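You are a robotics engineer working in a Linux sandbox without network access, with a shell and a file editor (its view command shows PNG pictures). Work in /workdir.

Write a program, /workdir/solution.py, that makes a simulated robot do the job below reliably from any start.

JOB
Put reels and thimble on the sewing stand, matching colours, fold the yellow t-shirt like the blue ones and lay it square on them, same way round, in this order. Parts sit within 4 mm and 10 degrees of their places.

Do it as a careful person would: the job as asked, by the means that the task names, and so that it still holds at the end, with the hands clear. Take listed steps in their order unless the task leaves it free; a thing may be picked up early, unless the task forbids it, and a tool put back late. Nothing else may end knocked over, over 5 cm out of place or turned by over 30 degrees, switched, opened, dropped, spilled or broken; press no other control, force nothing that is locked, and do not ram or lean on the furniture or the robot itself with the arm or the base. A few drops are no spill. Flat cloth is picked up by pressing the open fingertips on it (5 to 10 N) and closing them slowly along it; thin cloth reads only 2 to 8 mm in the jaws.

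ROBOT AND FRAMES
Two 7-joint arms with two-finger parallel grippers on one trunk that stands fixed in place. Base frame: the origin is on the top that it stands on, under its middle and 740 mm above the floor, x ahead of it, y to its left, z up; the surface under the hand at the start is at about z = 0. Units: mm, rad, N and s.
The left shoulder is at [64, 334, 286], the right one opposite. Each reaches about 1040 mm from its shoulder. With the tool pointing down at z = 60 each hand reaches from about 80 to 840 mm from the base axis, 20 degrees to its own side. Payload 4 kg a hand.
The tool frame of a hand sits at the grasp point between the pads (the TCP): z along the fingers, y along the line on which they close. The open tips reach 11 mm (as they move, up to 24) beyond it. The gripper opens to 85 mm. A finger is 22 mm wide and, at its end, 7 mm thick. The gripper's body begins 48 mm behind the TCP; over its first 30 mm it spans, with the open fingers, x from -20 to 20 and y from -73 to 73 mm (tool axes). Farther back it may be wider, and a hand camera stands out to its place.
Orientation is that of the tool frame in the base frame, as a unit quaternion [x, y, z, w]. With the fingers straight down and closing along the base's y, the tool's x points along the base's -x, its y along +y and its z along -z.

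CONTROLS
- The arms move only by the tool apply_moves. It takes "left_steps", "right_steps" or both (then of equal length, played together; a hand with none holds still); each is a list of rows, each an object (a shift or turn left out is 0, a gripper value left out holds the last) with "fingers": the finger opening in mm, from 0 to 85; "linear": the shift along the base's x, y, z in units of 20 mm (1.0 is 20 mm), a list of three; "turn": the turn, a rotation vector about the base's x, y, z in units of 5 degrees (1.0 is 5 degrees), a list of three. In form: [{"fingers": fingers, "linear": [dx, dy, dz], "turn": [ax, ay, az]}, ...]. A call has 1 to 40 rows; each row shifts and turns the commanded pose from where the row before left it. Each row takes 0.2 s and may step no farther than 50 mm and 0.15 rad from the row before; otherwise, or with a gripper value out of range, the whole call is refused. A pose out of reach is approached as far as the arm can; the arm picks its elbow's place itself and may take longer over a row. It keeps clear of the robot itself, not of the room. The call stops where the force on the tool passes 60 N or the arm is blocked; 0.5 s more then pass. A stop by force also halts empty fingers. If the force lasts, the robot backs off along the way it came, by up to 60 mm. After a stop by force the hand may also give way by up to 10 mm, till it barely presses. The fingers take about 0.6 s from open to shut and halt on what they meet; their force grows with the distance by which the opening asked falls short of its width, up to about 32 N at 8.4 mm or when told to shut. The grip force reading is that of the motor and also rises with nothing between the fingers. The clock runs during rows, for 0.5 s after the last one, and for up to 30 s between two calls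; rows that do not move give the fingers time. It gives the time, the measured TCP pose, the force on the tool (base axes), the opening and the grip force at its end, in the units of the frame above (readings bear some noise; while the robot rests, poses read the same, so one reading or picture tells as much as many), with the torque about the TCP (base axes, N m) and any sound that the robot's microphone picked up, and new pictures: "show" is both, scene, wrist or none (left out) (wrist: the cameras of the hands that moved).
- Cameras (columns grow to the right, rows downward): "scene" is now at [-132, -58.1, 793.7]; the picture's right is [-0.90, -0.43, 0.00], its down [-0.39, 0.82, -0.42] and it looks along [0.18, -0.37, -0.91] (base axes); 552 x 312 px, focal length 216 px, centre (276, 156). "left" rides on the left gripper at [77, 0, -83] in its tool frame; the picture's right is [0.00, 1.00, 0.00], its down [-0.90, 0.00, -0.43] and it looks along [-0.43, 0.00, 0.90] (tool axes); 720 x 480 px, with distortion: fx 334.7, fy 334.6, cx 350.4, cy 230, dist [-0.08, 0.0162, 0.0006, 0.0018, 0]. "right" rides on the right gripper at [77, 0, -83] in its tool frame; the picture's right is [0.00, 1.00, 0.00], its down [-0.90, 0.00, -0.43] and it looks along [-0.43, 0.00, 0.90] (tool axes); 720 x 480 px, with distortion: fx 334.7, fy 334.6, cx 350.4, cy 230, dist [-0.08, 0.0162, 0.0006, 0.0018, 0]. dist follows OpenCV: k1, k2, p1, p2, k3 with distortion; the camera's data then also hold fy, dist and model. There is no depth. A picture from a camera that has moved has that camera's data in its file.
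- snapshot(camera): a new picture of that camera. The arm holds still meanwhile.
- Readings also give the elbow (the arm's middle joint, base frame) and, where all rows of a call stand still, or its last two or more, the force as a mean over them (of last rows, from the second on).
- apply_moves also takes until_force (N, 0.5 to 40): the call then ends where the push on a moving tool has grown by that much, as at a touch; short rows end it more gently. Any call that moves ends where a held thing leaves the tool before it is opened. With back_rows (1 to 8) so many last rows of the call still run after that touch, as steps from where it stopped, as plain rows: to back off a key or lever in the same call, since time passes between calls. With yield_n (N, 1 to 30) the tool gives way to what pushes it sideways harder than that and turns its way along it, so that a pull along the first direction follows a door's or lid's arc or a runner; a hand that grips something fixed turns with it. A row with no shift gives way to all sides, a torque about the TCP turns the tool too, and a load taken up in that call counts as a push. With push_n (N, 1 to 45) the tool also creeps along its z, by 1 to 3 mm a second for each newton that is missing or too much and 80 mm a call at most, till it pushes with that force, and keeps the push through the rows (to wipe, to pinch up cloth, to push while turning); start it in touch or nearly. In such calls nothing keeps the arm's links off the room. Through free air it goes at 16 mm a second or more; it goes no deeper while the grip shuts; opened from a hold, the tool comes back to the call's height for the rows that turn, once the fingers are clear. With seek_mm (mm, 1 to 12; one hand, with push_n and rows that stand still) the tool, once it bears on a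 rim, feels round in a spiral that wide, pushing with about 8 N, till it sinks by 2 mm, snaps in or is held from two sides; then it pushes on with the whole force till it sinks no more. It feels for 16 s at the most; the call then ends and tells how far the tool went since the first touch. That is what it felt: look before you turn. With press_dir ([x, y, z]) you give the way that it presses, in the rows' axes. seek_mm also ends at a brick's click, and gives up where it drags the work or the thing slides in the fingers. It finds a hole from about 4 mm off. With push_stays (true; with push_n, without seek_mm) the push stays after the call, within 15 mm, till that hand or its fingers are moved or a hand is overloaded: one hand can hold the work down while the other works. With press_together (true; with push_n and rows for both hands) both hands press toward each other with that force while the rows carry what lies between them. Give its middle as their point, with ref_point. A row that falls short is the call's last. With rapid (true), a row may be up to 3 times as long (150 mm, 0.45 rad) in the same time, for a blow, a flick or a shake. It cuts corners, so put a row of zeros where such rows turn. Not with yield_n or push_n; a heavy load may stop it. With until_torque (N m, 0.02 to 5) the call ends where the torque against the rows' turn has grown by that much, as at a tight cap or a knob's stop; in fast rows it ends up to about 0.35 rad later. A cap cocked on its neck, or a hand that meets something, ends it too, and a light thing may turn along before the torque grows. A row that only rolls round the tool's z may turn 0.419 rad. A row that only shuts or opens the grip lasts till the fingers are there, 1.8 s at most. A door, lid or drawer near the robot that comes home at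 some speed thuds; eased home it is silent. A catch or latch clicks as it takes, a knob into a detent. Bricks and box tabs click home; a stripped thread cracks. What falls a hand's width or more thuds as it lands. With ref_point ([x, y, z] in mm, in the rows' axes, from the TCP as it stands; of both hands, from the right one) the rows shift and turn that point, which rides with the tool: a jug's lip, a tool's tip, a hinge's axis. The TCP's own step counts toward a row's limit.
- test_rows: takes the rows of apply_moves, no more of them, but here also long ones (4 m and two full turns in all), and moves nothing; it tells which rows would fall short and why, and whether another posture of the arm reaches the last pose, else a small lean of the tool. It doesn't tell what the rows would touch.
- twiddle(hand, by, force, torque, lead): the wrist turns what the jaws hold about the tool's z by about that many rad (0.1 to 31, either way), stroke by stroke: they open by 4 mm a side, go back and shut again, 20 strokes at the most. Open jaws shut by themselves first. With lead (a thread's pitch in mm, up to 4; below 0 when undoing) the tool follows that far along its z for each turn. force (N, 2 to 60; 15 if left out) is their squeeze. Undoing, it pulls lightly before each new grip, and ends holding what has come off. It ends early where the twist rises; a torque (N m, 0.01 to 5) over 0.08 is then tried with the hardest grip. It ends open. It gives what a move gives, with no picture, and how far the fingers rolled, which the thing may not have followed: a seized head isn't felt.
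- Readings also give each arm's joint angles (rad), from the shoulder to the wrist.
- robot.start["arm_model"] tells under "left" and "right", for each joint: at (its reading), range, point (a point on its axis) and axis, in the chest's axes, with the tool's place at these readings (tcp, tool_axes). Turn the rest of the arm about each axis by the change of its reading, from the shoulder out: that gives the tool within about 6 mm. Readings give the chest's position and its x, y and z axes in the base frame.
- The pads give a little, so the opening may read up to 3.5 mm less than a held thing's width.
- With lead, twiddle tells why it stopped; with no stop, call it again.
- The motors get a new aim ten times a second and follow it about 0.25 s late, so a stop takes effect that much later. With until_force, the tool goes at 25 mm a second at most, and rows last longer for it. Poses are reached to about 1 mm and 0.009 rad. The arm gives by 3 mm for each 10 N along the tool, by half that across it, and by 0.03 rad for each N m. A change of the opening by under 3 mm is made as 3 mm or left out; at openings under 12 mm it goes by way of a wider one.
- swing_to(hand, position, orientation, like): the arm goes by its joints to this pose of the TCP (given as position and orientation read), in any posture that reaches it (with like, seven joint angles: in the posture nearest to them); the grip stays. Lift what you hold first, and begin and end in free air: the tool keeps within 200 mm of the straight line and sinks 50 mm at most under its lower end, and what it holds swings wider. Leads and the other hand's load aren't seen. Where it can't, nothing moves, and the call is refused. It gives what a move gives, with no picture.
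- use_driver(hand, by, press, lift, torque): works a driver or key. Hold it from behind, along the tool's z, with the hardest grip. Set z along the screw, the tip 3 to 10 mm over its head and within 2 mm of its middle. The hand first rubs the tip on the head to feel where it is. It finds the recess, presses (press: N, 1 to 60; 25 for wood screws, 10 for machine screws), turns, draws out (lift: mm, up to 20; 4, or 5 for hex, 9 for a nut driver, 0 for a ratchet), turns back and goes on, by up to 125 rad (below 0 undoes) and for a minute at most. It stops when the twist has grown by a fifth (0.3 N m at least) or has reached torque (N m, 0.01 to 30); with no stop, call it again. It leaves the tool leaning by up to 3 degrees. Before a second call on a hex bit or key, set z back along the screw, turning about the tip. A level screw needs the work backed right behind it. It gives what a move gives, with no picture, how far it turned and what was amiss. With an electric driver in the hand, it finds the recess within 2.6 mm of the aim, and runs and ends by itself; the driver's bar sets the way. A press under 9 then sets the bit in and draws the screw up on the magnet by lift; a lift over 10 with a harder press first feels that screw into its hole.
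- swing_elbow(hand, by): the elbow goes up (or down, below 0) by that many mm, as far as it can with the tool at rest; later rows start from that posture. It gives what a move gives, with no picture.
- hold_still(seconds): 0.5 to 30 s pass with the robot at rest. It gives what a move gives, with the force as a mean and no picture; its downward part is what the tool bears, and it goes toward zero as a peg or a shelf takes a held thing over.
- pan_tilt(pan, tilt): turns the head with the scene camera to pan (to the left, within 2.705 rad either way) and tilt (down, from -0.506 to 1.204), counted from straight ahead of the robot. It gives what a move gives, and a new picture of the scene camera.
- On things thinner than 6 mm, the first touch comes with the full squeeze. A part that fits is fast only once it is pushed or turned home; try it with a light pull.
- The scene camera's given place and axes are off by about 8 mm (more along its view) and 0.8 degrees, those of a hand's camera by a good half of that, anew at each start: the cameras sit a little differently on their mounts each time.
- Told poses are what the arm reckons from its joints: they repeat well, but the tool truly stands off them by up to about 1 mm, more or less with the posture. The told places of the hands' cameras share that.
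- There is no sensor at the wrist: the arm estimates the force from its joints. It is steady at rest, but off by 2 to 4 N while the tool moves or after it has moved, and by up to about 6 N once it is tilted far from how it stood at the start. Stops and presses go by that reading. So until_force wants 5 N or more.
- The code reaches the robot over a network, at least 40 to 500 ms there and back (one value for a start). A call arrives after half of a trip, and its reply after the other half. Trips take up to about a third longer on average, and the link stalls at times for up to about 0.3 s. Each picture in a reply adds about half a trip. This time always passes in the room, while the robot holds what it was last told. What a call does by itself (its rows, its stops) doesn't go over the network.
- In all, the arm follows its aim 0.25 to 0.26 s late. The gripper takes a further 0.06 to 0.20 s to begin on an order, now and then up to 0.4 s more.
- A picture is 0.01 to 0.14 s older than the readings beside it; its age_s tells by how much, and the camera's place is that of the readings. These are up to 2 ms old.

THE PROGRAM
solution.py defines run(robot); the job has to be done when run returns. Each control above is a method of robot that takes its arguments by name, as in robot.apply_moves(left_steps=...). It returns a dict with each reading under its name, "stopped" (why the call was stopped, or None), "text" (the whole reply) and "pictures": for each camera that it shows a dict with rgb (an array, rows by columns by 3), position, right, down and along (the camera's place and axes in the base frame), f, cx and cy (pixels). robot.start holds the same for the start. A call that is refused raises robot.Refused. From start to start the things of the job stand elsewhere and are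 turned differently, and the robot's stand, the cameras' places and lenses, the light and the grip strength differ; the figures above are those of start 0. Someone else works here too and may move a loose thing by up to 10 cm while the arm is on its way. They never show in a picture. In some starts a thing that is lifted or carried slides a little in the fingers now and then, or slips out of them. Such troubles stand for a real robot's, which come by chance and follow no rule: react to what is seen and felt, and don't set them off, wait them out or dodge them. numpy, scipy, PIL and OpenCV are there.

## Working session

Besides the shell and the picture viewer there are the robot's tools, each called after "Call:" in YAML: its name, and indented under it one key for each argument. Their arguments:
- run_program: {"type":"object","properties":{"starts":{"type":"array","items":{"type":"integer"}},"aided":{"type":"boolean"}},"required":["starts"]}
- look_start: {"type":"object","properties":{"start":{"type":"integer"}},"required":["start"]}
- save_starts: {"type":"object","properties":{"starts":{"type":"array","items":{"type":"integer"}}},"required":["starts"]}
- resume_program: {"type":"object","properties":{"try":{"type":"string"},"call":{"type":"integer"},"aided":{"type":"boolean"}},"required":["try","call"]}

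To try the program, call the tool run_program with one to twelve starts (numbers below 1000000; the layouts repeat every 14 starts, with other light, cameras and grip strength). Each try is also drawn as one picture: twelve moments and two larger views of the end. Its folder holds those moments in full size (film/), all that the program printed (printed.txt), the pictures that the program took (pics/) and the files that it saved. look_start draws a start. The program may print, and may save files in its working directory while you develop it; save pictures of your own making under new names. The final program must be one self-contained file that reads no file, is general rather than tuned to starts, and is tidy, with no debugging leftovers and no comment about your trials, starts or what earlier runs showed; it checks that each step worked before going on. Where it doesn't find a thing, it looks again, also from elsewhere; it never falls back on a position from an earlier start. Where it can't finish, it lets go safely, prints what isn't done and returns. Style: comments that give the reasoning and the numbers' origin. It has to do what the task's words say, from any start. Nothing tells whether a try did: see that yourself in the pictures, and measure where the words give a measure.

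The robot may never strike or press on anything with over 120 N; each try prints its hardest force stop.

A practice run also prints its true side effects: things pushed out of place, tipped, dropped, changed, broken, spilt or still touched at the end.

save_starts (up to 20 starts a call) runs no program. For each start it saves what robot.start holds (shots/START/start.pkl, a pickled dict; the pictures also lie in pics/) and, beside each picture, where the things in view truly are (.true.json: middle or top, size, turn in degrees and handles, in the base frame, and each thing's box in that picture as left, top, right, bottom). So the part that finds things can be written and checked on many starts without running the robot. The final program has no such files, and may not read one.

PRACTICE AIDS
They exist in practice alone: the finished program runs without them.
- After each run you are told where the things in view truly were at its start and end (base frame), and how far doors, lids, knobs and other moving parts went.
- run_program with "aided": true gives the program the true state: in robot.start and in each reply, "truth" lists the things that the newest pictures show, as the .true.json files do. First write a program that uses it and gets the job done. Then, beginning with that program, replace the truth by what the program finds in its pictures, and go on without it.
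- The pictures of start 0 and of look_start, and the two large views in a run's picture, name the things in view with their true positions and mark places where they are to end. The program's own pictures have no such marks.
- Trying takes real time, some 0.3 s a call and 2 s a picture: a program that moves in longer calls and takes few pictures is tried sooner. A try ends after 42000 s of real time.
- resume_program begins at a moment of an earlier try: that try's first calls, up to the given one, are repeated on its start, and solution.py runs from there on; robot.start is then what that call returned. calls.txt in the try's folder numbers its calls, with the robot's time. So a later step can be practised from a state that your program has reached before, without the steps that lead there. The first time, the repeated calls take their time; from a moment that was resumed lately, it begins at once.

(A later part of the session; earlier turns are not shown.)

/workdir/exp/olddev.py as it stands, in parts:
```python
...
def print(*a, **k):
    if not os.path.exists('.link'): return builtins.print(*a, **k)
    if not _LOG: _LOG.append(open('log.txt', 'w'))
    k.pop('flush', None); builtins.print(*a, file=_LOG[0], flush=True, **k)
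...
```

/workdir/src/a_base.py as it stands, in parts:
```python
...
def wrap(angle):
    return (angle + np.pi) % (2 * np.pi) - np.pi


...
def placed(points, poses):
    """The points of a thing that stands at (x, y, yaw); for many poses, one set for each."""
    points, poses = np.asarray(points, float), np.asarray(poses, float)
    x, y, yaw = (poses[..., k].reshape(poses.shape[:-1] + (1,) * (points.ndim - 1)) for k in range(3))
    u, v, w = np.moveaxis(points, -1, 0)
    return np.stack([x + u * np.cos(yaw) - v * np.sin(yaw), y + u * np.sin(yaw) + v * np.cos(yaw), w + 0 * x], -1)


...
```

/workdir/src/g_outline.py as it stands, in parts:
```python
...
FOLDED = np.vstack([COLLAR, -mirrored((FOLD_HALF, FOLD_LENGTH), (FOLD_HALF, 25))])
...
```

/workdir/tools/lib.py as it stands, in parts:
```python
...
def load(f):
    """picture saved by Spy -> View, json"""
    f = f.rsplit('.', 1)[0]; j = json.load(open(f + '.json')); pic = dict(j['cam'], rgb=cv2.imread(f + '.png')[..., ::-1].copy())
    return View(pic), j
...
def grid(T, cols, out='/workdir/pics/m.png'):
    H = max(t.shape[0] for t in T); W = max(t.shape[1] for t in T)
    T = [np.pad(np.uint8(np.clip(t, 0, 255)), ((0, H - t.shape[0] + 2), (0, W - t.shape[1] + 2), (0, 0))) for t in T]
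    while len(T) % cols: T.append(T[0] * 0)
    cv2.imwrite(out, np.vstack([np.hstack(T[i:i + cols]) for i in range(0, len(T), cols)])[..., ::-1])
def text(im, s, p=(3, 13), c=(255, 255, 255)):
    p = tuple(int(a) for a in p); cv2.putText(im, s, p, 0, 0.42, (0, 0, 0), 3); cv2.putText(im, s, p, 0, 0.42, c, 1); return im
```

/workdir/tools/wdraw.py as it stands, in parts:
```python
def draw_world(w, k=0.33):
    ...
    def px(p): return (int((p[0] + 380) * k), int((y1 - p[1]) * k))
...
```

```bash
cd /workdir && cat src/g_outline.py src/e_scene.py; cat tools/dryc.py; cat /tmp/dry2.sh
```

```text
# ---------------------------------------------------------------- seeing the shirts

# A shirt's frame has its origin at the back of the neck, x across and y toward the collar.
# All sizes are measured in pictures.  Outlines run clockwise.
SHIRT_LENGTH = 405.0                    # from the neck to the hem
FOLD_LENGTH, FOLD_HALF = 201.0, 89.0    # from the neck of a folded blue shirt to its lower edge, and to its side


def mirrored(*half):
    """An outline from the points on its side of positive x."""
    half = np.array([at(p) for p in half])
    return np.vstack([half[::-1] * (-1, 1, 1), half])


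COLLAR = mirrored((0.5, 1), (30, 4), (52, 11), (62, 2), (FOLD_HALF, -10))
FOLDED = np.vstack([COLLAR, -mirrored((FOLD_HALF, FOLD_LENGTH), (FOLD_HALF, 25))])
SLEEVE = np.array([at(p) for p in ((FOLD_HALF, -10), (150, -37), (252, -96), (202, -176), (165, -169), (167, -240))])


class Patch:
    """The largest piece of cloth of one colour, as it looks from above."""

    def __init__(self, views, middle, kind, z=4.0):
        self.views, self.plan = views, Plan(views, middle, 400, z=z)
        mask = self.plan.patch(self.plan.kinds & kind > 0)
        self.area = mask.sum() * self.plan.cell ** 2
        if self.area < 4000:
            raise Trouble("a shirt is not to be seen")
        cells = np.where(mask, ndimage.distance_transform_edt(mask) - 0.5, 0.5 - ndimage.distance_transform_edt(~mask))
        self.depths = np.float32(cells * self.plan.cell)
        self.rim = self.plan.contour(mask)
        self.middle = (self.rim.min(0) + self.rim.max(0)) / 2

    def depth(self, points):
        """How far inside the outline points are."""
        return sample(self.depths, self.plan.cells(points))

    def inner(self, depth):
        return self.plan.points[self.depths > depth]

    def fit(self, corners, poses, slack):
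        """Which share of an edge lies within about `slack` mm of the outline, and runs along it."""
        points, along = outline(corners, 7, closed=False)
        inner, outer = (self.depth(placed(points + d * np.cross(along, UP), poses)) for d in (3, -3))
        return (np.exp(-((inner + outer) / 2 / slack) ** 2) * np.clip((inner - outer) / 6, 0, 1) ** 2).mean(-1)

    def matches(self, score, slack, yaws=(0, 2 * np.pi)):
        """The frames, with their origins on the outline, that score best, and their scores; the best comes first."""
        poses = np.array([(*p[:2], yaw) for p in self.rim[::len(self.rim) // 300 + 1] for yaw in np.arange(*yaws, 0.08)])
        seeds = peaks(poses, score(poses, 1.8 * slack), -1, 25)[:6]
        return sorted((climb(lambda trials: score(trials, slack), seed, (7, 7, 0.08)) for seed in seeds), key=lambda fit: -fit[1])

    def collar(self, yaws=(0, 2 * np.pi)):
        """The shirt's frame, and the face that shows there: 1 is the front, -1 the back, 0 no collar."""
        def score(poses, slack):
            # The collar's ends stand out like two horns, which chance edges lack.
            horns = (self.depth(placed(mirrored((51, 5)), poses)).min(-1)
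                     - self.depth(placed(mirrored((15, 5), (69, 5)), poses)).max(-1))
            sleeves = [[self.fit((edge * (side, 1, 1))[::side], poses, 2.2 * slack)
                        for edge in (SLEEVE[:3], SLEEVE[2:4], SLEEVE[3:])] for side in (1, -1)]
            return self.fit(COLLAR, poses, slack) + 0.05 * np.clip(horns, -2, 6) + np.cbrt(np.prod(sleeves, 1)).max(0)

        fits = self.matches(score, 4, yaws)
        lines = [self.neckline(pose) if value > 0.55 else 0 for pose, value in fits]
        log('   COLLAR', *[f'{p * (1, 1, 57.3)} {v:.2f} {n:.3f};' for (p, v), n in zip(fits, lines) if v > 0.55 or v == fits[0][1]])
        if max(lines) > 0.025:
            return fits[np.argmax(lines)][0], 1
        # Chance edges score up to 0.86.
        return fits[0][0], int(fits[0][1] > 0.87) * (1 if lines[0] > 0.009 else -1)

    def neckline(self, pose):
        """How dark the best U-shaped line under the neck is: 0.04 on a smooth front, 0.004 at most on the back."""
        points = placed(np.dstack([*np.meshgrid(np.arange(-90, 91), np.arange(20, -91, -1)), np.full((111, 181), self.plan.z)]), pose)
        view, = nearest_views(self.views, points.mean((0, 1)))
        light = cv2.GaussianBlur(sample(view.colour, view.project(points))[..., 2], (0, 0), 1.0)
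        shift, sag, skew, half, power = combinations(np.arange(-6, 7, 1.5), np.arange(42, 68, 1.5), np.arange(-12, 13, 3),
                                                     (57, 61, 65), (2.2, 2.7, 3.3)).T[..., None]
        t = np.linspace(-0.88, 0.88, 45)
        curves = np.stack([90 + shift + t * half + skew * (1 - t * t), 20 + sag * (1 - np.abs(t) ** power)], -1)
        across = unit(np.gradient(curves, axis=1))[..., ::-1] * (-4, 4)
        valley = np.minimum(sample(light, curves + across), sample(light, curves - across)) - sample(light, curves)
        return np.clip(valley, -0.06, 0.06).mean(1).max()

    def span(self, pose, xs):
        """The y of the upper and of the lower edge at each x of a shirt's frame."""
        ys = np.arange(80.0, -450, -1)
        inside = self.depth(placed(combinations(xs, ys, [0]).reshape(len(xs), -1, 3), pose)) > 0
        return ys[inside.argmax(1)], ys[-1 - inside[:, ::-1].argmax(1)]

    def shoulders(self, pose, free):
        """Two points just inside the upper edge, as far out as it lies smooth and free on both sides; or None."""
        for x in np.arange(PRM['hx'], 70, -10):
            tops, bottoms = self.span(pose, (-x, x))
            spots = np.array([(-x, tops[0] - 12, 0), (x, tops[1] - 12, 0)])
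            smooth = np.abs(tops - np.interp(x, *SLEEVE[:3, :2].T)).max() < 16
            # Unless the shirt reaches far down, its hem may lie under the shoulders and would be pinched too.
            if smooth and free(placed(spots, pose)).all() and bottoms.min() < -250:
                return spots
        return None

    def sleeve(self, free):
        """A guess at a sleeve.  Laid down by its diagonal, the shirt runs to a point at the hem, while at
        the other end a sleeve sticks out away from the robot."""
        rim, points = self.rim[::4], self.inner(8)
        first, last = rim[list(np.unravel_index(norm(rim[:, None] - rim).argmax(), (len(rim),) * 2))]
        along = (points - (first + last) / 2) @ unit(last - first)
        along *= np.sign(along[np.abs(along) > norm(last - first) / 2 - 110].sum() + 1e-9)
        return at(points[np.argmax(along + 0.8 * points[:, 0] + 1000 * free(points))])

    def halved(self, pose):
        """If the hem lies folded under, with a straight fold at the right length: the frame set square to that fold."""
        xs = np.arange(-120, 121, 10)
        fold = self.span(pose, xs)[1]
        slope, offset = np.polyfit(xs, fold, 1)
        log('   HALVED', round(-offset), round(slope, 3), round(np.abs(fold - slope * xs - offset).max(), 1), pose * (1, 1, 57.3))
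        if np.abs(fold - slope * xs - offset).max() > 10 or abs(slope) > 0.12 or not 188 < -offset < 226:
            return None
        return pose + (0, 0, slope)


# ---------------------------------------------------------------- the survey

YAWS = np.arange(16) * np.pi / 8
DOWN = tool_axes(-UP, X)
CAMERA = vec(77, 0, -83)    # a hand camera's place in its tool frame


def leaning(yaw, lean=0.0):
    """Fingers down with the camera toward `yaw`; a lean swings the fingers to the camera's side and lifts it."""
    return turn(UP, yaw) @ turn(Y, -lean) @ DOWN


def viewpoint(spot, R, angle, distance, fingers=None):
    """The hand's place from which its camera sees a spot this far off the fingers' direction."""
    return Key(spot - R @ (CAMERA + distance * vec(-np.sin(angle), 0, np.cos(angle))), R, fingers)


def grip_cost(body, hand, key):
    """How awkward a grip is for the arm, and for the open fingers between other things."""
    q, cost = body.posture(hand, key, rounds=6)
    cost += 2 * sum(norm(p - key.p) < 60 for p in body.missed[hand])
    pads = key.p + np.outer((0.5, -0.5), (key.fingers + 8) * key.R[:, 1])
    return cost + 0.01 * q[6] ** 2 + 0.005 * (np.maximum(22 - body.room.gap(pads), 0) ** 2).sum()


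class Scene:
    """The robot with what it knows of the top and the larger things on it."""

    def __init__(self, robot):
        self.body = Body(robot)
        self.eyes = Eyes(self.body)
        self.table, self.cloth = None, {}

    def explore(self):
        """Finds the top with the head alone, so that the hands know where they may go to look closer."""
        room = self.body.room
        sweep = [self.eyes.view("scene", self.body.call("pan_tilt", pan=pan, tilt=1.15)["pictures"]["scene"])
                 for pan in (-1.1, 1.1, 0)]
        self.table = Table(sweep)
        room.low, room.high = self.table.walls
        views = self.survey()
        self.table = Table(sweep + views)
        room.low, room.high = self.table.walls
        leaflet = find_leaflet(sweep + views, self.table)
        if leaflet is not None:
            # Its print shows a stand and reels, so it is masked in every picture.
            self.eyes.leaflet = placed(LEAFLET_BULK, leaflet)
            rows = ((25, 30, 75), (75, 35, 170), (150, 50, 270))  # from the foot: distance, radius, height
            room.things["leaflet"] = [(*placed((along, back, 0), leaflet)[:2], radius, height)
                                      for back, radius, height in rows for along in range(-180, 181, 45)]
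            for view in views:
                view.cover(self.eyes.leaflet)
        self.note_cloth(views)
        return views

    def survey(self, variant=0):
        """Pictures of the whole top from four places along it; each variant looks from other sides."""
        (_, right), (front, left) = self.table.edges
        x = np.clip(front - 110, 330, 400) - (0, 50, 50, -60)[variant % 4]
        stations = np.linspace(left - 190, right + 190, 4)
        views = []
        for ys in (stations[1::2], stations[::2]):
            yaw = (0, 1.1, -1.1, 0)[variant % 4]
            lean = 0.45 - np.arctan2(x + CAMERA[0] - self.table.middle[0], 500) if yaw == 0 else 0.15
            reply = self.body.move({h: Key(vec(x, y, 420), leaning(yaw, lean), 85) for h, y in zip(HANDS, ys)},
                                   show="wrist")
            views += [self.eyes.view(h, reply["pictures"][h]) for h in HANDS]
        return views

    def note_cloth(self, views):
        """Tells the planner where the shirts lie."""
        plan = Plan(views, self.table.middle, np.ptp(self.table.edges, axis=0) / 2, cell=6.0, z=20.0)
        for name, kind, height in (("pile", BLUE, 45), ("shirt", YELLOW, 65)):
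            patch = plan.patch(plan.kinds == kind)
            if patch.any():
                rim = plan.contour(patch)[::4]
                self.cloth[name] = rim.mean(0)
                self.body.room.things[name] = [(*(p + 12 * unit(rim.mean(0) - p))[:2], 15, height) for p in rim]

    def open_spot(self, hand, near):
        """A place on the bare top, in easy reach of a hand and not far from a point."""
        spots = self.table.spots(20)
        free = np.minimum(self.body.room.gap(spots), self.table.inside(spots) + 30)
        stretch = np.abs(norm(spots - at(self.body.arm[hand].shoulder)) - 420)
        return spots[np.argmin(0.3 * stretch + 0.05 * norm(spots - near) - np.minimum(free, 110))]

    def look_from(self, hand, *keys):
        return self.eyes.view(hand, self.body.travel(hand, *keys, show="wrist")["pictures"][hand])

    def look_at(self, spot, slant, distance, sides=YAWS, aims=(0.45, 0.15)):
        """A picture of a spot, `slant` rad off the vertical, from as near to one of some sides as an arm can."""
        options = []
        for hand in sorted(HANDS, key=lambda h: norm(self.body.arm[h].shoulder - spot)):
            if not options or cheapest(options)[0] > 0.6:
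                for yaw in sides[0] + YAWS[::2]:
                    for R, angle in zip((leaning(yaw, aims[0] - slant), leaning(yaw + np.pi, aims[1] + slant)), aims):
                        # Where the hand has to lean, it is placed anew so that the spot stays in the picture.
                        q, cost = self.body.posture(hand, viewpoint(spot, R, angle, distance), rounds=8)
                        key = viewpoint(spot, self.body.arm[hand].pose(q)[1], angle, distance, 85)
                        cost += grip_cost(self.body, hand, key) + 0.5 * np.abs(wrap(yaw - vec(*sides))).min() ** 2
                        options.append((cost + 0.02 * norm(turn_between(self.body.axes(hand), R)), hand, key))
        _, hand, key = cheapest(options)
        self.body.make_way(hand, [key])
        return self.look_from(hand, key)

    def overlook(self, spot):
        """A picture from each hand; together they show 48 by 100 cm about a spot, clear of the fingers."""
        keys = {h: viewpoint(at(spot) + SIDE[h] * 140 * Y, DOWN, 0.33, 490, 85) for h in HANDS}
        reply = self.body.move(keys, show="wrist")
        return [self.eyes.view(h, reply["pictures"][h]) for h in HANDS]
"""dry run of the cloth moves with a made-up shirt"""
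exec(open('/workdir/tools/lib.py').read()); exec(open('/workdir/tools/fake.py').read()); exec(open('/workdir/tools/wdraw.py').read())
W = pickle.load(open('/workdir/tools/worlds.pkl', 'rb')); T = []
if not os.environ.get('LOG'): log = lambda *a: None
PRM.update(eval(os.environ.get('PRM', '{}')))
class P2:
    def __init__(s, views, middle, kind, *a): s.points = END[0] + ring(3)
    def depth(s, p): return p[:, 0] * 0 + 40
    def inner(s, d): return s.points
    def span(s, pose, x): return [-7], [-205]
    def collar(s, *a): return F.pile, 1
    rim = np.zeros((3, 3))
    middle = np.zeros(3)
Patch = P2; END = [0]
FULL = np.vstack([mirrored((52, 11), (150, -39), (245, -99), (205, -165)), [(160, -171, 0), (155, -209, 0), (-155, -209, 0), (-160, -171, 0)]])
for arg in sys.argv[1:]:
    s, v = map(int, arg.split(':')); w = W[s]; f = Fake(s); t0 = time.time()
    rp = f.reply; f.reply = lambda text='': dict(rp(text), pictures={} if os.environ.get('LOG') == '2' else {h: None for h in HANDS})
    sc = Scene.__new__(Scene); b = sc.body = Body(f); sc.eyes = Eyes.__new__(Eyes); sc.eyes.view = lambda *a: None
    sc.table = tb = Table.__new__(Table); tb.edges, tb.walls, tb.middle = w['edges'], w['walls'], at(w['edges'].mean(0))
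    b.room.low, b.room.high = tb.walls; b.room.things = dict(w['things']); f.room = b.room
    b.room.things['stand'] = [(*w['things']['stand'][0][:2], 72, 90)]
    sc.survey(); f.t = 0; f.bad = []
    if os.environ.get('LOG'):
        cl = b.call
        def call(c, **k):
            r = cl(c, **k); who = [x.name for x in traceback.extract_stack() if x.name not in ('call', 'play', 'move', 'shift', 'grip', 'travel', 'raise_elbow')][-1]
            print(c[:5], who, len(k.get('left_steps', k.get('right_steps', []))), round(f.t), *[f'{np.int_(b.position(h)).tolist()} {np.round(b.joints(h), 1).tolist()}'.replace(', ', ',') for h in HANDS], r['text'][6:].replace('\n', ' ')); return r
        b.call = call
    sc.cloth = {'shirt': np.mean(w['things']['shirt'], 0)}; F = Folding(sc)
    F.note_pile(w['pile'].copy()); heap = F.roughly('shirt'); im, px = draw_world(dict(w, things=b.room.things))
    def poly(P, c): cv2.polylines(im, [np.int32([px(p) for p in P])], True, c)
    LAY = []; lay = F.pair.lay; F.pair.lay = lambda r, L: (LAY.append(L), lay(r, L))
    tr = F.trail
    def trail(hand, length): END[0] = F.lane - SIDE[hand] * (20 if length < 400 else 220) * Y; return tr(hand, length)
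    F.trail = trail
    def stretch():
        b.move(F.pair.keys([F.aloft(252 if not LAY else 238)])); return 500
    F.stretch = stretch
    def stage(n):
        print(' ', n, round(f.t), *f.bad, end=';'); f.bad = []
    print(arg, end='')
    try:
        sc.look_at(at(placed((0, -103, 0), F.pile), 42), 0, 400, aims=(.2, .2)); sc.overlook(heap); F.find_lane(); poly([F.lane + 230 * Y, F.lane - 230 * Y], (0, 0, 0)); END[0] = heap
        h = F.grab(P2(0, 0, 0)); stage('grab'); F.spread(h); stage('spread')
        L = LAY[-1]; u = unit(at(L[-1] - L[0])); sd = (1, -1)[v % 2]; vv = np.cross(UP, u) * sd; m = at(L[-1]); cut = 0.8 * (L[-2][2] - 25)
        poly([m + 255 * vv, m - 255 * vv, m - 110 * vv - (280 - cut) * u, m + 90 * vv - (220 - cut) * u], (255, 255, 0))
        neck = m + 95 * vv - (205 - cut) * u; pose = vec(*neck[:2], bearing(-0.79 * u + 0.61 * vv) - np.pi / 2); p = P2(0, 0, 0); p.middle = m - 120 * u
        sc.overlook(F.spots['shirt']); F.halve(p, pose, (-1, 1)[v // 2], np.array([(-135, -42, 0), (135, -42, 0)], float)); stage('halve'); poly(placed(FULL, pose), (0, 255, 255))
        L = LAY[-1]; u = unit(at(L[-1] - L[1])); pose = vec(*(at(L[-1]) + 42 * u)[:2], bearing(u) - np.pi / 2); poly(placed(FULL, pose), (255, 0, 255))
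        sc.overlook(F.spots['shirt']); F.neat(); F.finish(p, pose); stage('finish'); F.neat(); stage('out'); L = LAY[-1]
        for h, c in zip(HANDS, ((255, 0, 0), (0, 255, 0))): cv2.circle(im, px(ends(L[-1], h)), 4, c, -1)
    except Trouble as e: stage('TROUBLE ' + str(e))
    print(' cpu', round(time.time() - t0)); T.append(text(im[:, 60:], arg))
grid(T, 5 if len(T) != 12 else 4)
cd /workdir; a=("$@"); n=$(( (${#a[@]} + 1) / 2 ))
(LOG=1 python3 tools/dryc.py "${a[@]:0:n}" > /tmp/d1.txt 2>&1; cp pics/m.png /tmp/d1.png) & 
(sed 's#^grid(T, \(.*\))$#grid(T, 5, "/tmp/d2.png")#' tools/dryc.py > /tmp/dryc2.py; LOG=1 python3 /tmp/dryc2.py "${a[@]:n}" > /tmp/d2.txt 2>&1); wait
cat /tmp/d1.txt /tmp/d2.txt | python3 -c "
import sys,re
for l in sys.stdin:
    m = re.match(r'(\d+:\d)', l)
    if m: print('\n'+m.group(1), end=' ')
    if 'CHOSEN' in l: print('C'+l.split('CHOSEN')[1].strip(), end=' ')
    if 'SITE' in l: print('S'+l.split(']',1)[1].split('0.    0. ]')[0].replace('  ',' ').strip(), end=' ')
    m = re.match(r'\s+((grab|spread|flatten|out|halve|finish|TROUBLE)[^;]*);', l)
    if m: print('|', m.group(1), end=' ')
    if 'Error' in l: print(l)
"
```

```bash
cd /workdir && cat tools/ends.py tools/lib.py tools/fake.py && ls runs | tail -30 && ls runs/020_start13 | head -80
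```

```text
"""ends.py run starts... : the last fold from above (with the pile's outline) and from the side"""
import sys; A = sys.argv[1:]
exec(open('/workdir/tools/ortho.py').read().split("if __name__")[0]); T = []
for s in A[1:]:
    for r in replay(f'/workdir/runs/{A[0]}_start{s}'):
        if r[2] not in os.environ.get('TAGS', 'end,aside').split(',') or r[1] == 'scene': continue
        v = getview(r); t = r[3]['truth']['folded blue t-shirt']; c = vec(*t['centre'][:2], 55); yaw = np.radians(t['yaw'])
        if r[2] == 'aside': T.append(cv2.resize(zoom(v, c, half=190, k=1, label=s), (380, 380))); continue
        P = placed(combinations(np.arange(190, -190, -1), np.arange(-190, 190), [58])[:, [1, 0, 2]].reshape(380, 380, 3), (*c[:2], yaw))
        im = np.uint8(np.clip(sample(v.rgb, v.project(P)) * 150 / np.median(v.rgb[np.abs(v.colour).max(2) < .1]), 0, 255))
        cv2.rectangle(im, (190 - 91, 190 - 110), (190 + 91, 190 + 110), (255, 0, 0)); y = r[3]['truth'].get('yellow t-shirt', {})
        T.append(text(im, f"{s} #{r[3]['call']} top {y.get('top_z')}"))
grid(T, int(os.environ.get('COLS', 3)))
import glob, sys
for _f in sorted(glob.glob('/workdir/src/[a-z]_*.py')): exec(compile(open(_f).read(), _f, 'exec'))
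def load(f):
    """picture saved by Spy -> View, json"""
    f = f.rsplit('.', 1)[0]; j = json.load(open(f + '.json')); pic = dict(j['cam'], rgb=cv2.imread(f + '.png')[..., ::-1].copy())
    return View(pic), j
def tool(st, h): return vec(*st[h + '_position']), Rot.from_quat(st[h + '_orientation']).as_matrix()
def grid(T, cols, out='/workdir/pics/m.png'):
    H = max(t.shape[0] for t in T); W = max(t.shape[1] for t in T)
    T = [np.pad(np.uint8(np.clip(t, 0, 255)), ((0, H - t.shape[0] + 2), (0, W - t.shape[1] + 2), (0, 0))) for t in T]
    while len(T) % cols: T.append(T[0] * 0)
    cv2.imwrite(out, np.vstack([np.hstack(T[i:i + cols]) for i in range(0, len(T), cols)])[..., ::-1])
def text(im, s, p=(3, 13), c=(255, 255, 255)):
    p = tuple(int(a) for a in p); cv2.putText(im, s, p, 0, 0.42, (0, 0, 0), 3); cv2.putText(im, s, p, 0, 0.42, c, 1); return im
"""Offline kinematic stand-in for the robot (min-norm IK with clamping); exec after the src files."""
class Fake:
    class Refused(Exception): pass
    def __init__(s, start, verbose=True):
        s.start = pickle.load(open(f'/workdir/shots/{start}/start.pkl', 'rb')); s.verbose = verbose
        th = {}
        for c in ('scene', 'left', 'right'):
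            for t in json.load(open(f'/workdir/shots/{start}/pics/000_{c}.true.json'))['things']: th[(t['name'], t['centre'][2])] = t
        s.start['truth'] = list(th.values())
        s.arm = {h: Arm(h, s.start['arm_model'][h], vec(*s.start['chest position'])) for h in HANDS}
        s.q = {h: vec(*s.start[h + '_joint angles']) for h in HANDS}; s.w = {h: 85. for h in HANDS}; s.t = 0; s.bad = []; s.room = None
    def reply(s, text=''):
        r = dict(stopped=None, text='time_s' + text, time_s=s.t, pictures={})
        for h in HANDS:
            p, R, _ = s.arm[h].pose(s.q[h])
            r.update({h + '_position': p.tolist(), h + '_orientation': Rot.from_matrix(R).as_quat().tolist(), h + '_joint angles': s.q[h].tolist(),
                      h + '_grip_width': max(s.w[h], 3.), h + '_ft_force': [0, 0, 0]})
        return r
    def track(s, h, p, R):
        a = s.arm[h]; q = s.q[h].copy(); P = np.vstack([np.zeros(7), 1e-5 * np.eye(7)])
        for _ in range(12):
            t, M, _b = a.poses(q + P)
            e = np.hstack([(p - t) / 1000, Rot.from_matrix(R @ M.transpose(0, 2, 1)).as_rotvec() * 0.5])
            if norm(e[0]) < 1e-4: break
            J = -(e[1:] - e[0]).T / 1e-5
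            d = J.T @ np.linalg.solve(J @ J.T + 1e-4 * np.eye(6), e[0])
            lock = (q + d > a.limits[:, 1]) & (q >= a.limits[:, 1]) | (q + d < a.limits[:, 0]) & (q <= a.limits[:, 0])
            J[:, lock] = 0; d = J.T @ np.linalg.solve(J @ J.T + 1e-4 * np.eye(6), e[0])
            q = np.clip(q + np.clip(d, -.3, .3), *a.limits.T)
        dq = np.abs(q - s.q[h]).max(); s.q[h] = q
        return norm(e[0, :3]) * 1000, norm(e[0, 3:]) * 2, dq
    def apply_moves(s, left_steps=None, right_steps=None, **kw):
        rows = {h: r for h, r in zip(HANDS, (left_steps, right_steps)) if r}
        cmd = {h: s.arm[h].pose(s.q[h])[:2] for h in rows}; text = ''; gap = 1e9; wgap = 1e9; jump = 0
        for i in range(len(next(iter(rows.values())))):
            dt = 0.2
            for h, r in rows.items():
                d = vec(*r[i].get('linear', (0, 0, 0))) * 20; w = np.radians(vec(*r[i].get('turn', (0, 0, 0))) * 5); k = 3 if kw.get('rapid') else 1
                assert norm(d) <= 50 * k and norm(w) <= .15 * k and len(r) <= 40
                s.w[h] = r[i].get('fingers', s.w[h])
                cmd[h] = cmd[h][0] + d, Rot.from_rotvec(w).as_matrix() @ cmd[h][1]
                ep, er, dq = s.track(h, *cmd[h]); dt = max(dt, dq / 0.8); jump = max(jump, dq)
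                if (ep > 3 or er > .03) and 'SHORT' not in text: text += f'\nSHORT {h} row {i} {ep:.0f}mm {er:.2f}rad q={np.round(s.q[h], 2).tolist()}'
            s.t += dt
            B = [s.arm[h].pose(s.q[h])[2] for h in HANDS]; rad = s.arm['left'].radius
            G = norm(B[0][:, None] - B[1]) - rad[:, None] - rad
            if G.min() < gap: gap = G.min(); gw = '%d/%d' % np.unravel_index(G.argmin(), G.shape)
            for h, b in zip(HANDS, B) if s.room else ():
                G = (np.minimum(s.room.gap(b), b[:, 2]) - rad)[1:-2]
                if G.min() < wgap: wgap = G.min(); ww = f'{h[0]}{G.argmin() + 1}@' + ','.join(str(int(a)) for a in b[G.argmin() + 1])
        if gap < 0: text += f'\nARMS {gap:.0f} {gw}'
        if wgap < 0: text += f'\nROOM {wgap:.0f} {ww}'
        if jump > .6: text += f'\nJUMP {jump:.1f}'
        if text: s.bad.append(text.replace('\n', ' '))
        s.t += .6; r = s.reply(text)
        if 'until_force' in kw: r['stopped'] = 'the force on the tool changed by as much as was asked'
        return r
    def hold_still(s, **k): return s.reply()
    def pan_tilt(s, **k): return s.reply()
    def snapshot(s, **k): return dict(stopped=None, text='taken', pictures={})
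    def swing_elbow(s, hand, by):
        p, R, _ = s.arm[hand].pose(s.q[hand]); s.q[hand] = s.arm[hand].elbow_up(p, R); s.track(hand, p, R); s.t += 1.5; return s.reply()
    def swing_to(s, hand, position, orientation, like):
        s.q[hand] = vec(*like); s.track(hand, vec(*position), Rot.from_quat(orientation).as_matrix()); s.t += 5; return s.reply()
018_start26
018_start27
018_start3
018_start6
018_start8
018_start9
019_start0
019_start1
019_start10
019_start11
019_start2
019_start3
019_start4
019_start5
019_start6
019_start7
019_start8
019_start9
020_start0
020_start1
020_start12
020_start13
020_start15
020_start16
020_start2
020_start26
020_start3
020_start6
020_start8
020_start9
calls.txt
film
film.png
log.txt
pics
printed.txt
solution.py
v001_scene_explore.json
v001_scene_explore.png
v002_scene_explore.json
v002_scene_explore.png
v003_scene_explore.json
v003_scene_explore.png
v004_right_survey.json
v004_right_survey.png
v005_left_survey.json
v005_left_survey.png
v006_right_survey.json
v006_right_survey.png
v007_left_survey.json
v007_left_survey.png
v008_right_look_from.json
v008_right_look_from.png
v009_right_look_from.json
v009_right_look_from.png
v010_right_look_from.json
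v010_right_look_from.png
v011_right_look_from.json
v011_right_look_from.png
v012_right_look_from.json
v012_right_look_from.png
v013_right_insert.json
v013_right_insert.png
v014_right_look_from.json
v014_right_look_from.png
v015_right_insert.json
v015_right_insert.png
v016_right_look_from.json
v016_right_look_from.png
v017_right_insert.json
v017_right_insert.png
v018_right_look_from.json
v018_right_look_from.png
v019_right_insert.json
v019_right_insert.png
v020_right_look_from.json
v020_right_look_from.png
v021_right_insert.json
v021_right_insert.png
v022_right_look_from.json
v022_right_look_from.png
v023_right_look_from.json
v023_right_look_from.png
v024_right_heap.json
v024_right_heap.png
v025_left_heap.json
v025_left_heap.png
v026_right_trail.json
v026_right_trail.png
v027_left_trail.json
v027_left_trail.png
v028_right_trail.json
v028_right_trail.png
v029_left_trail.json
v029_left_trail.png
v030_scene_hang.json
v030_scene_hang.png
v031_scene_laid.json
v031_scene_laid.png
v032_right_spread.json
v032_right_spread.png
v033_left_spread.json
v033_left_spread.png
v034_right_trail.json
v034_right_trail.png
v035_left_trail.json
v035_left_trail.png
v036_scene_hang.json
v036_scene_hang.png
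v037_scene_laid.json
```

```bash
cd /workdir && TAGS=end COLS=4 python3 tools/ends.py 020 0 1 2 3 6 8 9 12 13 15 16 26 && cp pics/m.png pics/m_end020.png && TAGS=aside COLS=4 python3 tools/ends.py 020 13 15 6 8 && cp pics/m.png pics/m_aside020.png; grep -v "^#" runs/020_start13/log.txt | cut -c1-220 | tail -60
```

```text
   SHIRT [[402, -295, 2], [162, -118, 24], [379, -350, 7], [261, -586, 33]] [259, -577, 16] 0.45 33.0
   SHIRT [[402, -296, 2], [163, -125, 7], [380, -351, 5], [258, -600, 33]] [258, -569, 17] 0.47 33.0
   COLLAR [ 162.4 -197.    93.1] 0.51 -0.008;
   HEM [ 299.7 -207.3  143.7] 0.32 68204.0
   STAGE spread
   LENGTH 496
   SITE [2.  3.  4.7 5.4 3.8 4.1 4.4 4.6 5.6 5.7 5.9 6. ] 2.1 [ 219.5 -351.5   25.     0.2  236.2    0.     0. ]
   SHIRT [[610, -218, 152], [533, -44, 336], [639, -295, 187], [671, -509, 341]] [646, -508, 341] 0.3 364.0
   SHIRT [[392, -261, 5], [157, -108, 9], [381, -339, 10], [297, -578, 20]] [274, -573, 14] 0.48 35.0
   SHIRT [[390, -266, 5], [150, -136, 15], [382, -346, 9], [299, -600, 9]] [274, -571, 19] 0.47 43.0
   COLLAR [ 223.  -172.   327.3] 0.56 -0.004;
   HEM [ 354.8 -424.2   59.5] 0.26 70704.0
   STAGE spread
   LENGTH 555
   SITE [2.  3.1 5.1 5.6 3.8 4.1 5.1 5.4 5.6 5.8 6.4 6.5] 2.1 [ 219.5 -351.5   25.     0.2  265.7    0.     0. ]
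   SHIRT [[605, -236, 205], [549, -21, 355], [592, -181, 63], [641, -548, 354]] [606, -419, 153] 0.19 364.0
   SHIRT [[336, -289, 9], [174, -88, 27], [469, -219, 8], [265, -613, 22]] [407, -468, 2] 0.65 39.0
   SHIRT [[338, -293, 8], [152, -102, 3], [469, -219, 8], [262, -613, 9]] [409, -470, 2] 0.65 27.0
   COLLAR [ 407.6 -469.2  238.1] 1.09 -0.001; [ 154.9 -212.5  105.2] 0.64 0.009; [ 443.6 -379.   258.3] 0.57 -0.001;
   STAGE flatten
   CUFFS {'left': array([ 457.7, -218.4,    0. ]), 'right': array([ 249.7, -606.4,    0. ])} -0.49
   OPTION 0 0 [0.1 0.1 0.2 0.2] [ 353.7 -412.4    0.    -0.5  220.1] [ 324.5 -371.5  330.     0.   215.1]
   CHOSEN 0.1 [0. 0.]
   LENGTH 499
   SITE [2.6 3.2 3.9 4.5 4.4 5.  5.2 5.8] 2.6 [ 219.5 -336.5   25.     0.2  237.4    0.     0. ]
   SHIRT [[601, -404, 53], [574, -119, 39], [562, -33, 349], [647, -503, 357]] [608, -282, 283] 0.16 364.0
   SHIRT [[501, -442, 2], [472, -139, 9], [188, -101, 19], [272, -568, 28]] [273, -345, 6] 0.68 33.0
   SHIRT [[503, -442, 2], [466, -140, 9], [186, -112, 10], [210, -594, 6]] [275, -351, 6] 0.69 29.0
   COLLAR [ 162.6 -190.1   95. ] 0.54 0.001;
   HEM [ 479.8 -293.8  100.2] 0.76 104228.0
   STAGE halve
   OPTION 0.96 1.6 [2.  1.9 1.8 1.7] [ 277.9 -332.1    0.     0.1  144.1] [ 459.5 -321.5   22.     0.2  142.1]
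   OPTION 1.28 1.6 [2.  1.9 1.9 1.8] [ 277.9 -332.1    0.     0.1  144.1] [ 429.5 -366.5   22.     0.   142.1]
   OPTION 1.69 1.6 [1.8 1.8 1.8 1.7] [ 277.9 -332.1    0.     0.1  144.1] [ 489.5 -381.5   22.     0.   142.1]
   OPTION 2.2 1.6 [2.2 2.2 2.2 2.2] [ 277.9 -332.1    0.     0.1  144.1] [ 459.5 -426.5   22.    -0.2  142.1]
   CHOSEN 1.7 [-1.6 -1.6]
   SHIRT [[221, -511, 31], [182, -221, 26], [155, -181, 90], [192, -542, 83]] [170, -386, 21] 0.15 243.0
   SHIRT [[311, -496, 3], [253, -203, 3], [319, -153, 1], [351, -526, 1]] [258, -365, 2] 0.5 27.0
   SHIRT [[310, -496, 3], [253, -203, 3], [319, -153, 1], [351, -526, 1]] [258, -365, 2] 0.51 26.0
   COLLAR [ 260.  -366.1  101.1] 1.02 0.041; [ 255.3 -260.    84.6] 0.82 -0.001;
   HALVED 211 -0.025 1.8
   PILE [227.7  23.7  74.1] 0.58
   STAGE finish
   OPTION 0.0 1.6 [ 4.2  2.3 16.5  7.4] [ 359.6 -266.1    0.    -1.4   82. ] [354.9  72.8  64.   -1.8  82. ]
   OPTION 0.0 1.6 [73.3 26.8 49.9 40.2] [ 389.  -427.4    0.    -1.4   78. ] [313.  -85.8  64.   -1.8  78. ]
   OPTION 0.0 1.6 [ 3.4  1.9 29.3  3.4] [ 359.6 -266.1    0.     1.7   82. ] [354.9  72.8  64.    1.3  82. ]
   OPTION 0.0 1.6 [44.2 43.9 46.7 43.8] [ 389.  -427.4    0.     1.7   78. ] [313.  -85.8  64.    1.3  78. ]
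   OPTION 1.5 0 [2.  2.7 2.1 1.9] [ 359.6 -266.1    0.    -1.4   82. ] [354.9  72.8  64.   -1.8  82. ]
   OPTION 1.5 0 [2.3 2.6 2.6 2.7] [ 389.  -427.4    0.    -1.4   78. ] [313.  -85.8  64.   -1.8  78. ]
   OPTION 1.5 0 [2.7 2.9 2.9 2.6] [ 359.6 -266.1    0.     1.7   82. ] [354.9  72.8  64.    1.3  82. ]
   OPTION 1.5 0 [2. 2. 2. 2.] [ 389.  -427.4    0.     1.7   78. ] [313.  -85.8  64.    1.3  78. ]
   CHOSEN 1.9 [ 1.6 -1.6]
   SHIRT [[303, 187, 184], [301, 181, 300], [363, 183, 256], [360, 129, 83]] [265, 163, 324] 0.1 413.0
   SHIRT [[249, -19, 43], [258, 6, 43], [300, -49, 60], [343, 31, 43]] [229, 41, 43] 0.27 85.0
   COLLAR [232.7  40.6  75.6] 1.03 0.047;
   NEAT [17.7 -0.2  0. ] 0.03 1 [ -91.8 -219.7   56. ] [102.1  12.3  56. ]
   SHIRT [[249, -19, 43], [258, 6, 43], [300, -49, 59], [343, 31, 43]] [229, 40, 43] 0.29 85.0
   COLLAR [232.   34.6  76.5] 0.99 0.046;
   NEAT [11.7 -1.1  0. ] 0.04 1 [ -93.2 -217.5   56. ] [101.   13.1  56. ]
   SHIRT [[249, -19, 43], [258, 6, 43], [300, -49, 55], [343, 31, 43]] [229, 39, 43] 0.29 78.0
```

View /workdir/start0/pics/000_scene.png

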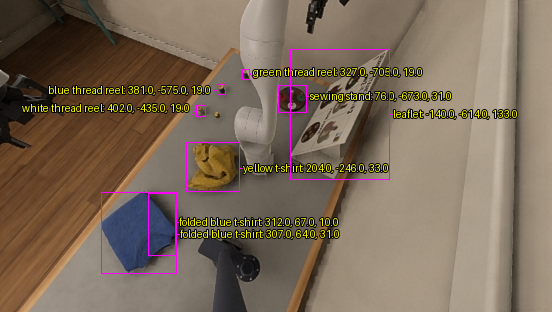

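View /workdir/pics/m_end020.png

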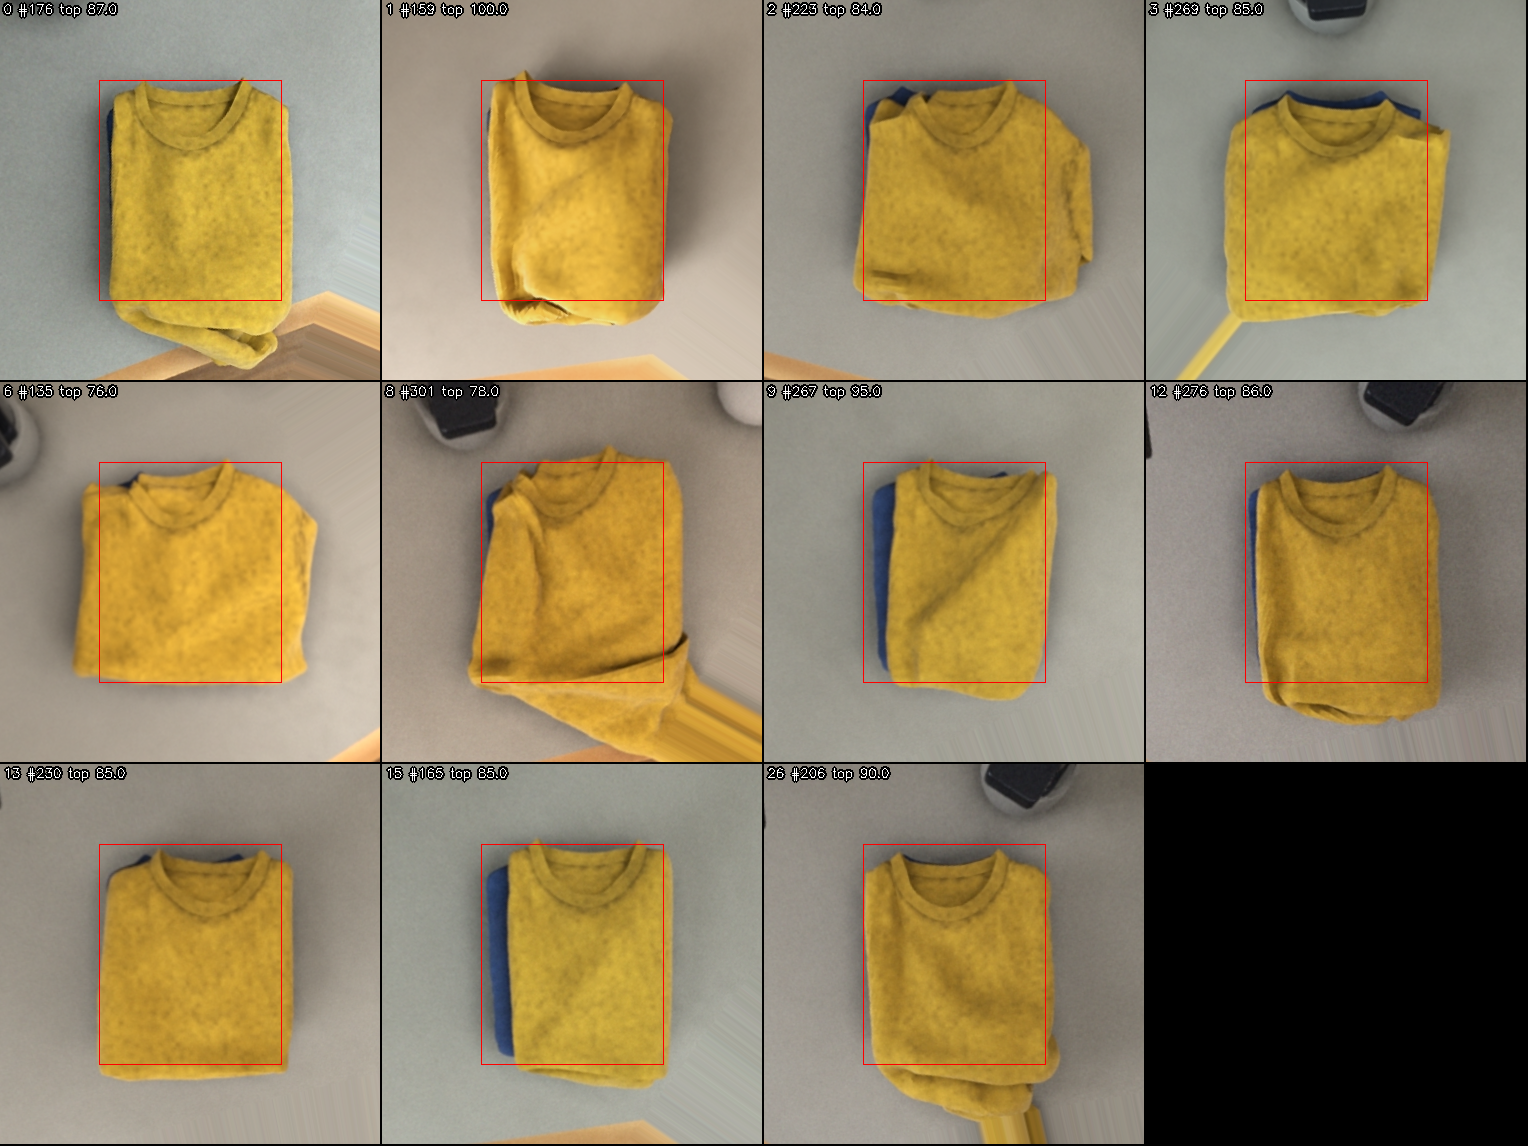

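View /workdir/pics/m_aside020.png

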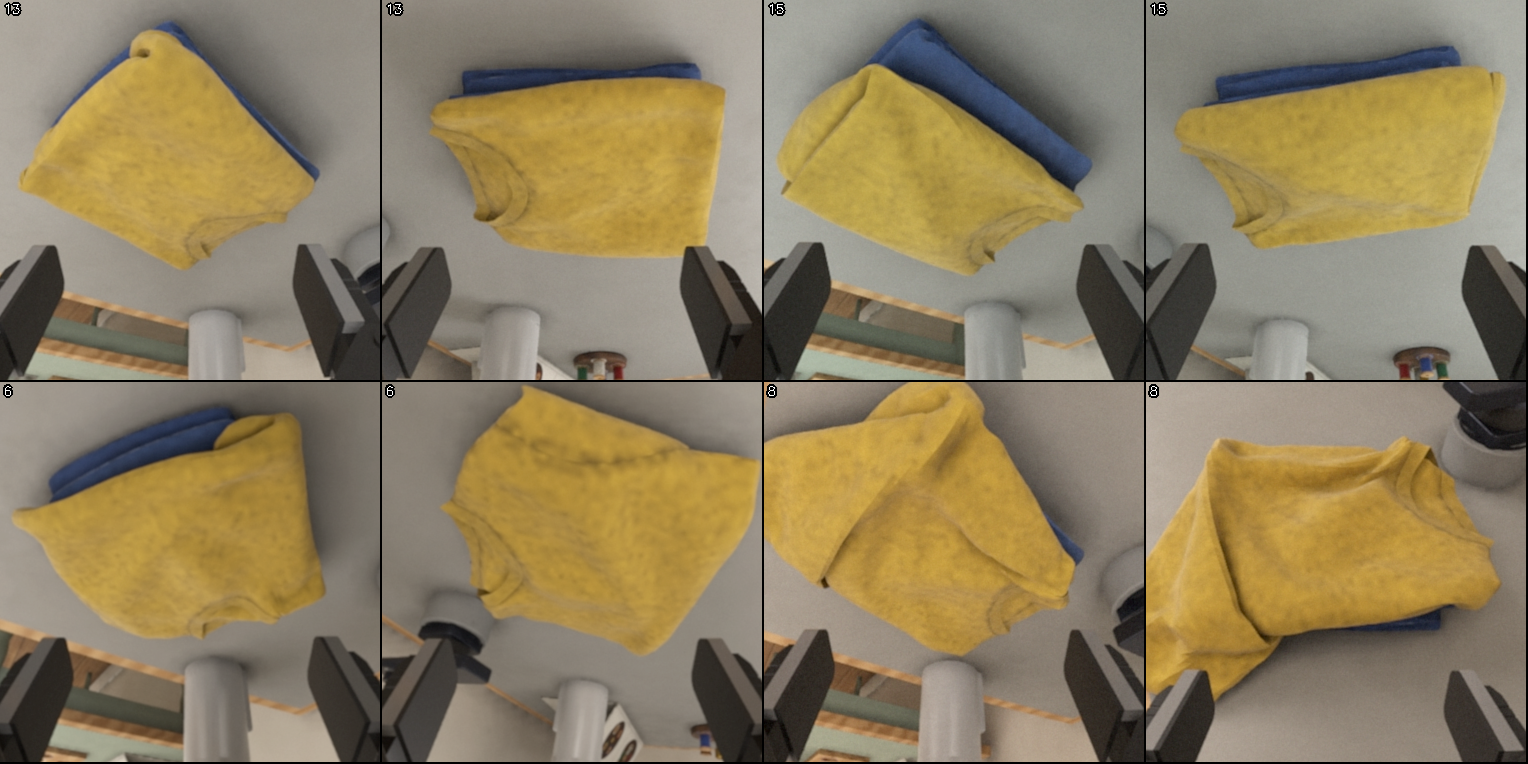

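```bash
cd /workdir && cat tools/wdraw.py && cat > /tmp/w.py <<'E'
exec(open('/workdir/tools/lib.py').read()); exec(open('/workdir/tools/wdraw.py').read())
W = pickle.load(open('/workdir/tools/worlds.pkl', 'rb')); T=[]
for s in range(14):
    w=W[s]; im,px=draw_world(w); cv2.polylines(im,[np.int32([px(p) for p in placed(FOLDED,w['pile'])])],True,(0,0,255)); T.append(text(im[:,60:],str(s)))
    print(s, w['pile'][:2], round(np.degrees(wrap(w['pile'][2]-np.pi/2))), placed((0,-100,0),w['pile'])[:2], w['edges'].ravel(), np.ravel(w['walls']))
grid(T,5)
E
python3 /tmp/w.py
```

```text
def draw_world(w, k=0.33):
    im = np.full((int(1400 * k), int(1100 * k), 3), 40, np.uint8)
    y1 = w['edges'][1][1] + 80
    def px(p): return (int((p[0] + 380) * k), int((y1 - p[1]) * k))
    cv2.rectangle(im, px(w['edges'][0] - 25), px(w['edges'][1] + 25), (150, 110, 60), -1)
    cv2.rectangle(im, px(w['edges'][0]), px(w['edges'][1]), (130, 130, 130), -1)
    cv2.rectangle(im, px(w['walls'][0]), px(w['walls'][1]), (255, 0, 0), 1)
    col = dict(leaflet=(240, 240, 240), pile=(40, 60, 200), shirt=(220, 200, 0), stand=(90, 40, 20), sewing=(90, 40, 20))
    for n, L in w['things'].items():
        for x, y, r, h in L: cv2.circle(im, px((x, y)), int(r * k), col[n], -1)
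    for x, y, r in ((0, 0, 35), (35, 0, 45), (60, 330, 55), (60, -330, 55)): cv2.circle(im, px((x, y)), int(r * k), (0, 0, 0), -1)
    return im, px
0 [222.5  99.7] -19 [316.8  66.4] [-244.5 -822.5  462.5  423.5] [-294.5 -969.5 1463.5  808.5]
1 [222.4  61.9] -5 [322.1  53.8] [-188.5 -871.5  518.5  374.5] [-238.5 -921.5 1463.5  752.5]
2 [185.   47.7] 13 [282.6  69.4] [-181.5 -871.5  518.5  367.5] [-231.5 -921.5 1463.5  752.5]
3 [135.9  -2.4] -5 [235.6 -10.6] [-181.5 -871.5  511.5  374.5] [-231.5 -921.5 1463.5  759.5]
4 [163.1   3.7] -12 [261.1 -16.3] [-188.5 -864.5  518.5  367.5] [-238.5 -914.5 1463.5  752.5]
5 [107.9 566.7] 10 [206.4 584.1] [-342.5 -423.5  364.5  822.5] [-392.5 -473.5 1435.5 1200.5]
6 [167.2 154. ] -33 [251.2  99.7] [-195.5 -871.5  511.5  367.5] [-245.5 -921.5 1463.5  752.5]
7 [354.1 -63. ] -170 [255.8 -81.2] [ -69.5 -423.5  637.5  822.5] [-1350.5  -808.5   687.5   969.5]
8 [139.   87.7] -12 [236.9  67.2] [-286.5 -871.5  413.5  367.5] [-336.5 -921.5 1463.5  745.5]
9 [244.2  34.6] -21 [337.5  -1.7] [-188.5 -864.5  518.5  374.5] [-238.5 -914.5 1463.5  759.5]
10 [-16.6 599.4] -19 [ 77.7 566.1] [-349.5 -423.5  364.5  822.5] [-399.5 -473.5 1449.5 1088.5]
11 [116.2  83.6] 6 [215.5  94.9] [-342.5 -822.5  371.5  416.5] [-392.5 -976.5 1463.5  794.5]
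12 [144.8  -6.3] 30 [231.2  44. ] [-195.5 -871.5  511.5  367.5] [-245.5 -921.5 1463.5  745.5]
13 [225.3  21.5] -15 [321.8  -4.7] [-195.5 -871.5  511.5  367.5] [-245.5 -921.5 1463.5  752.5]
```

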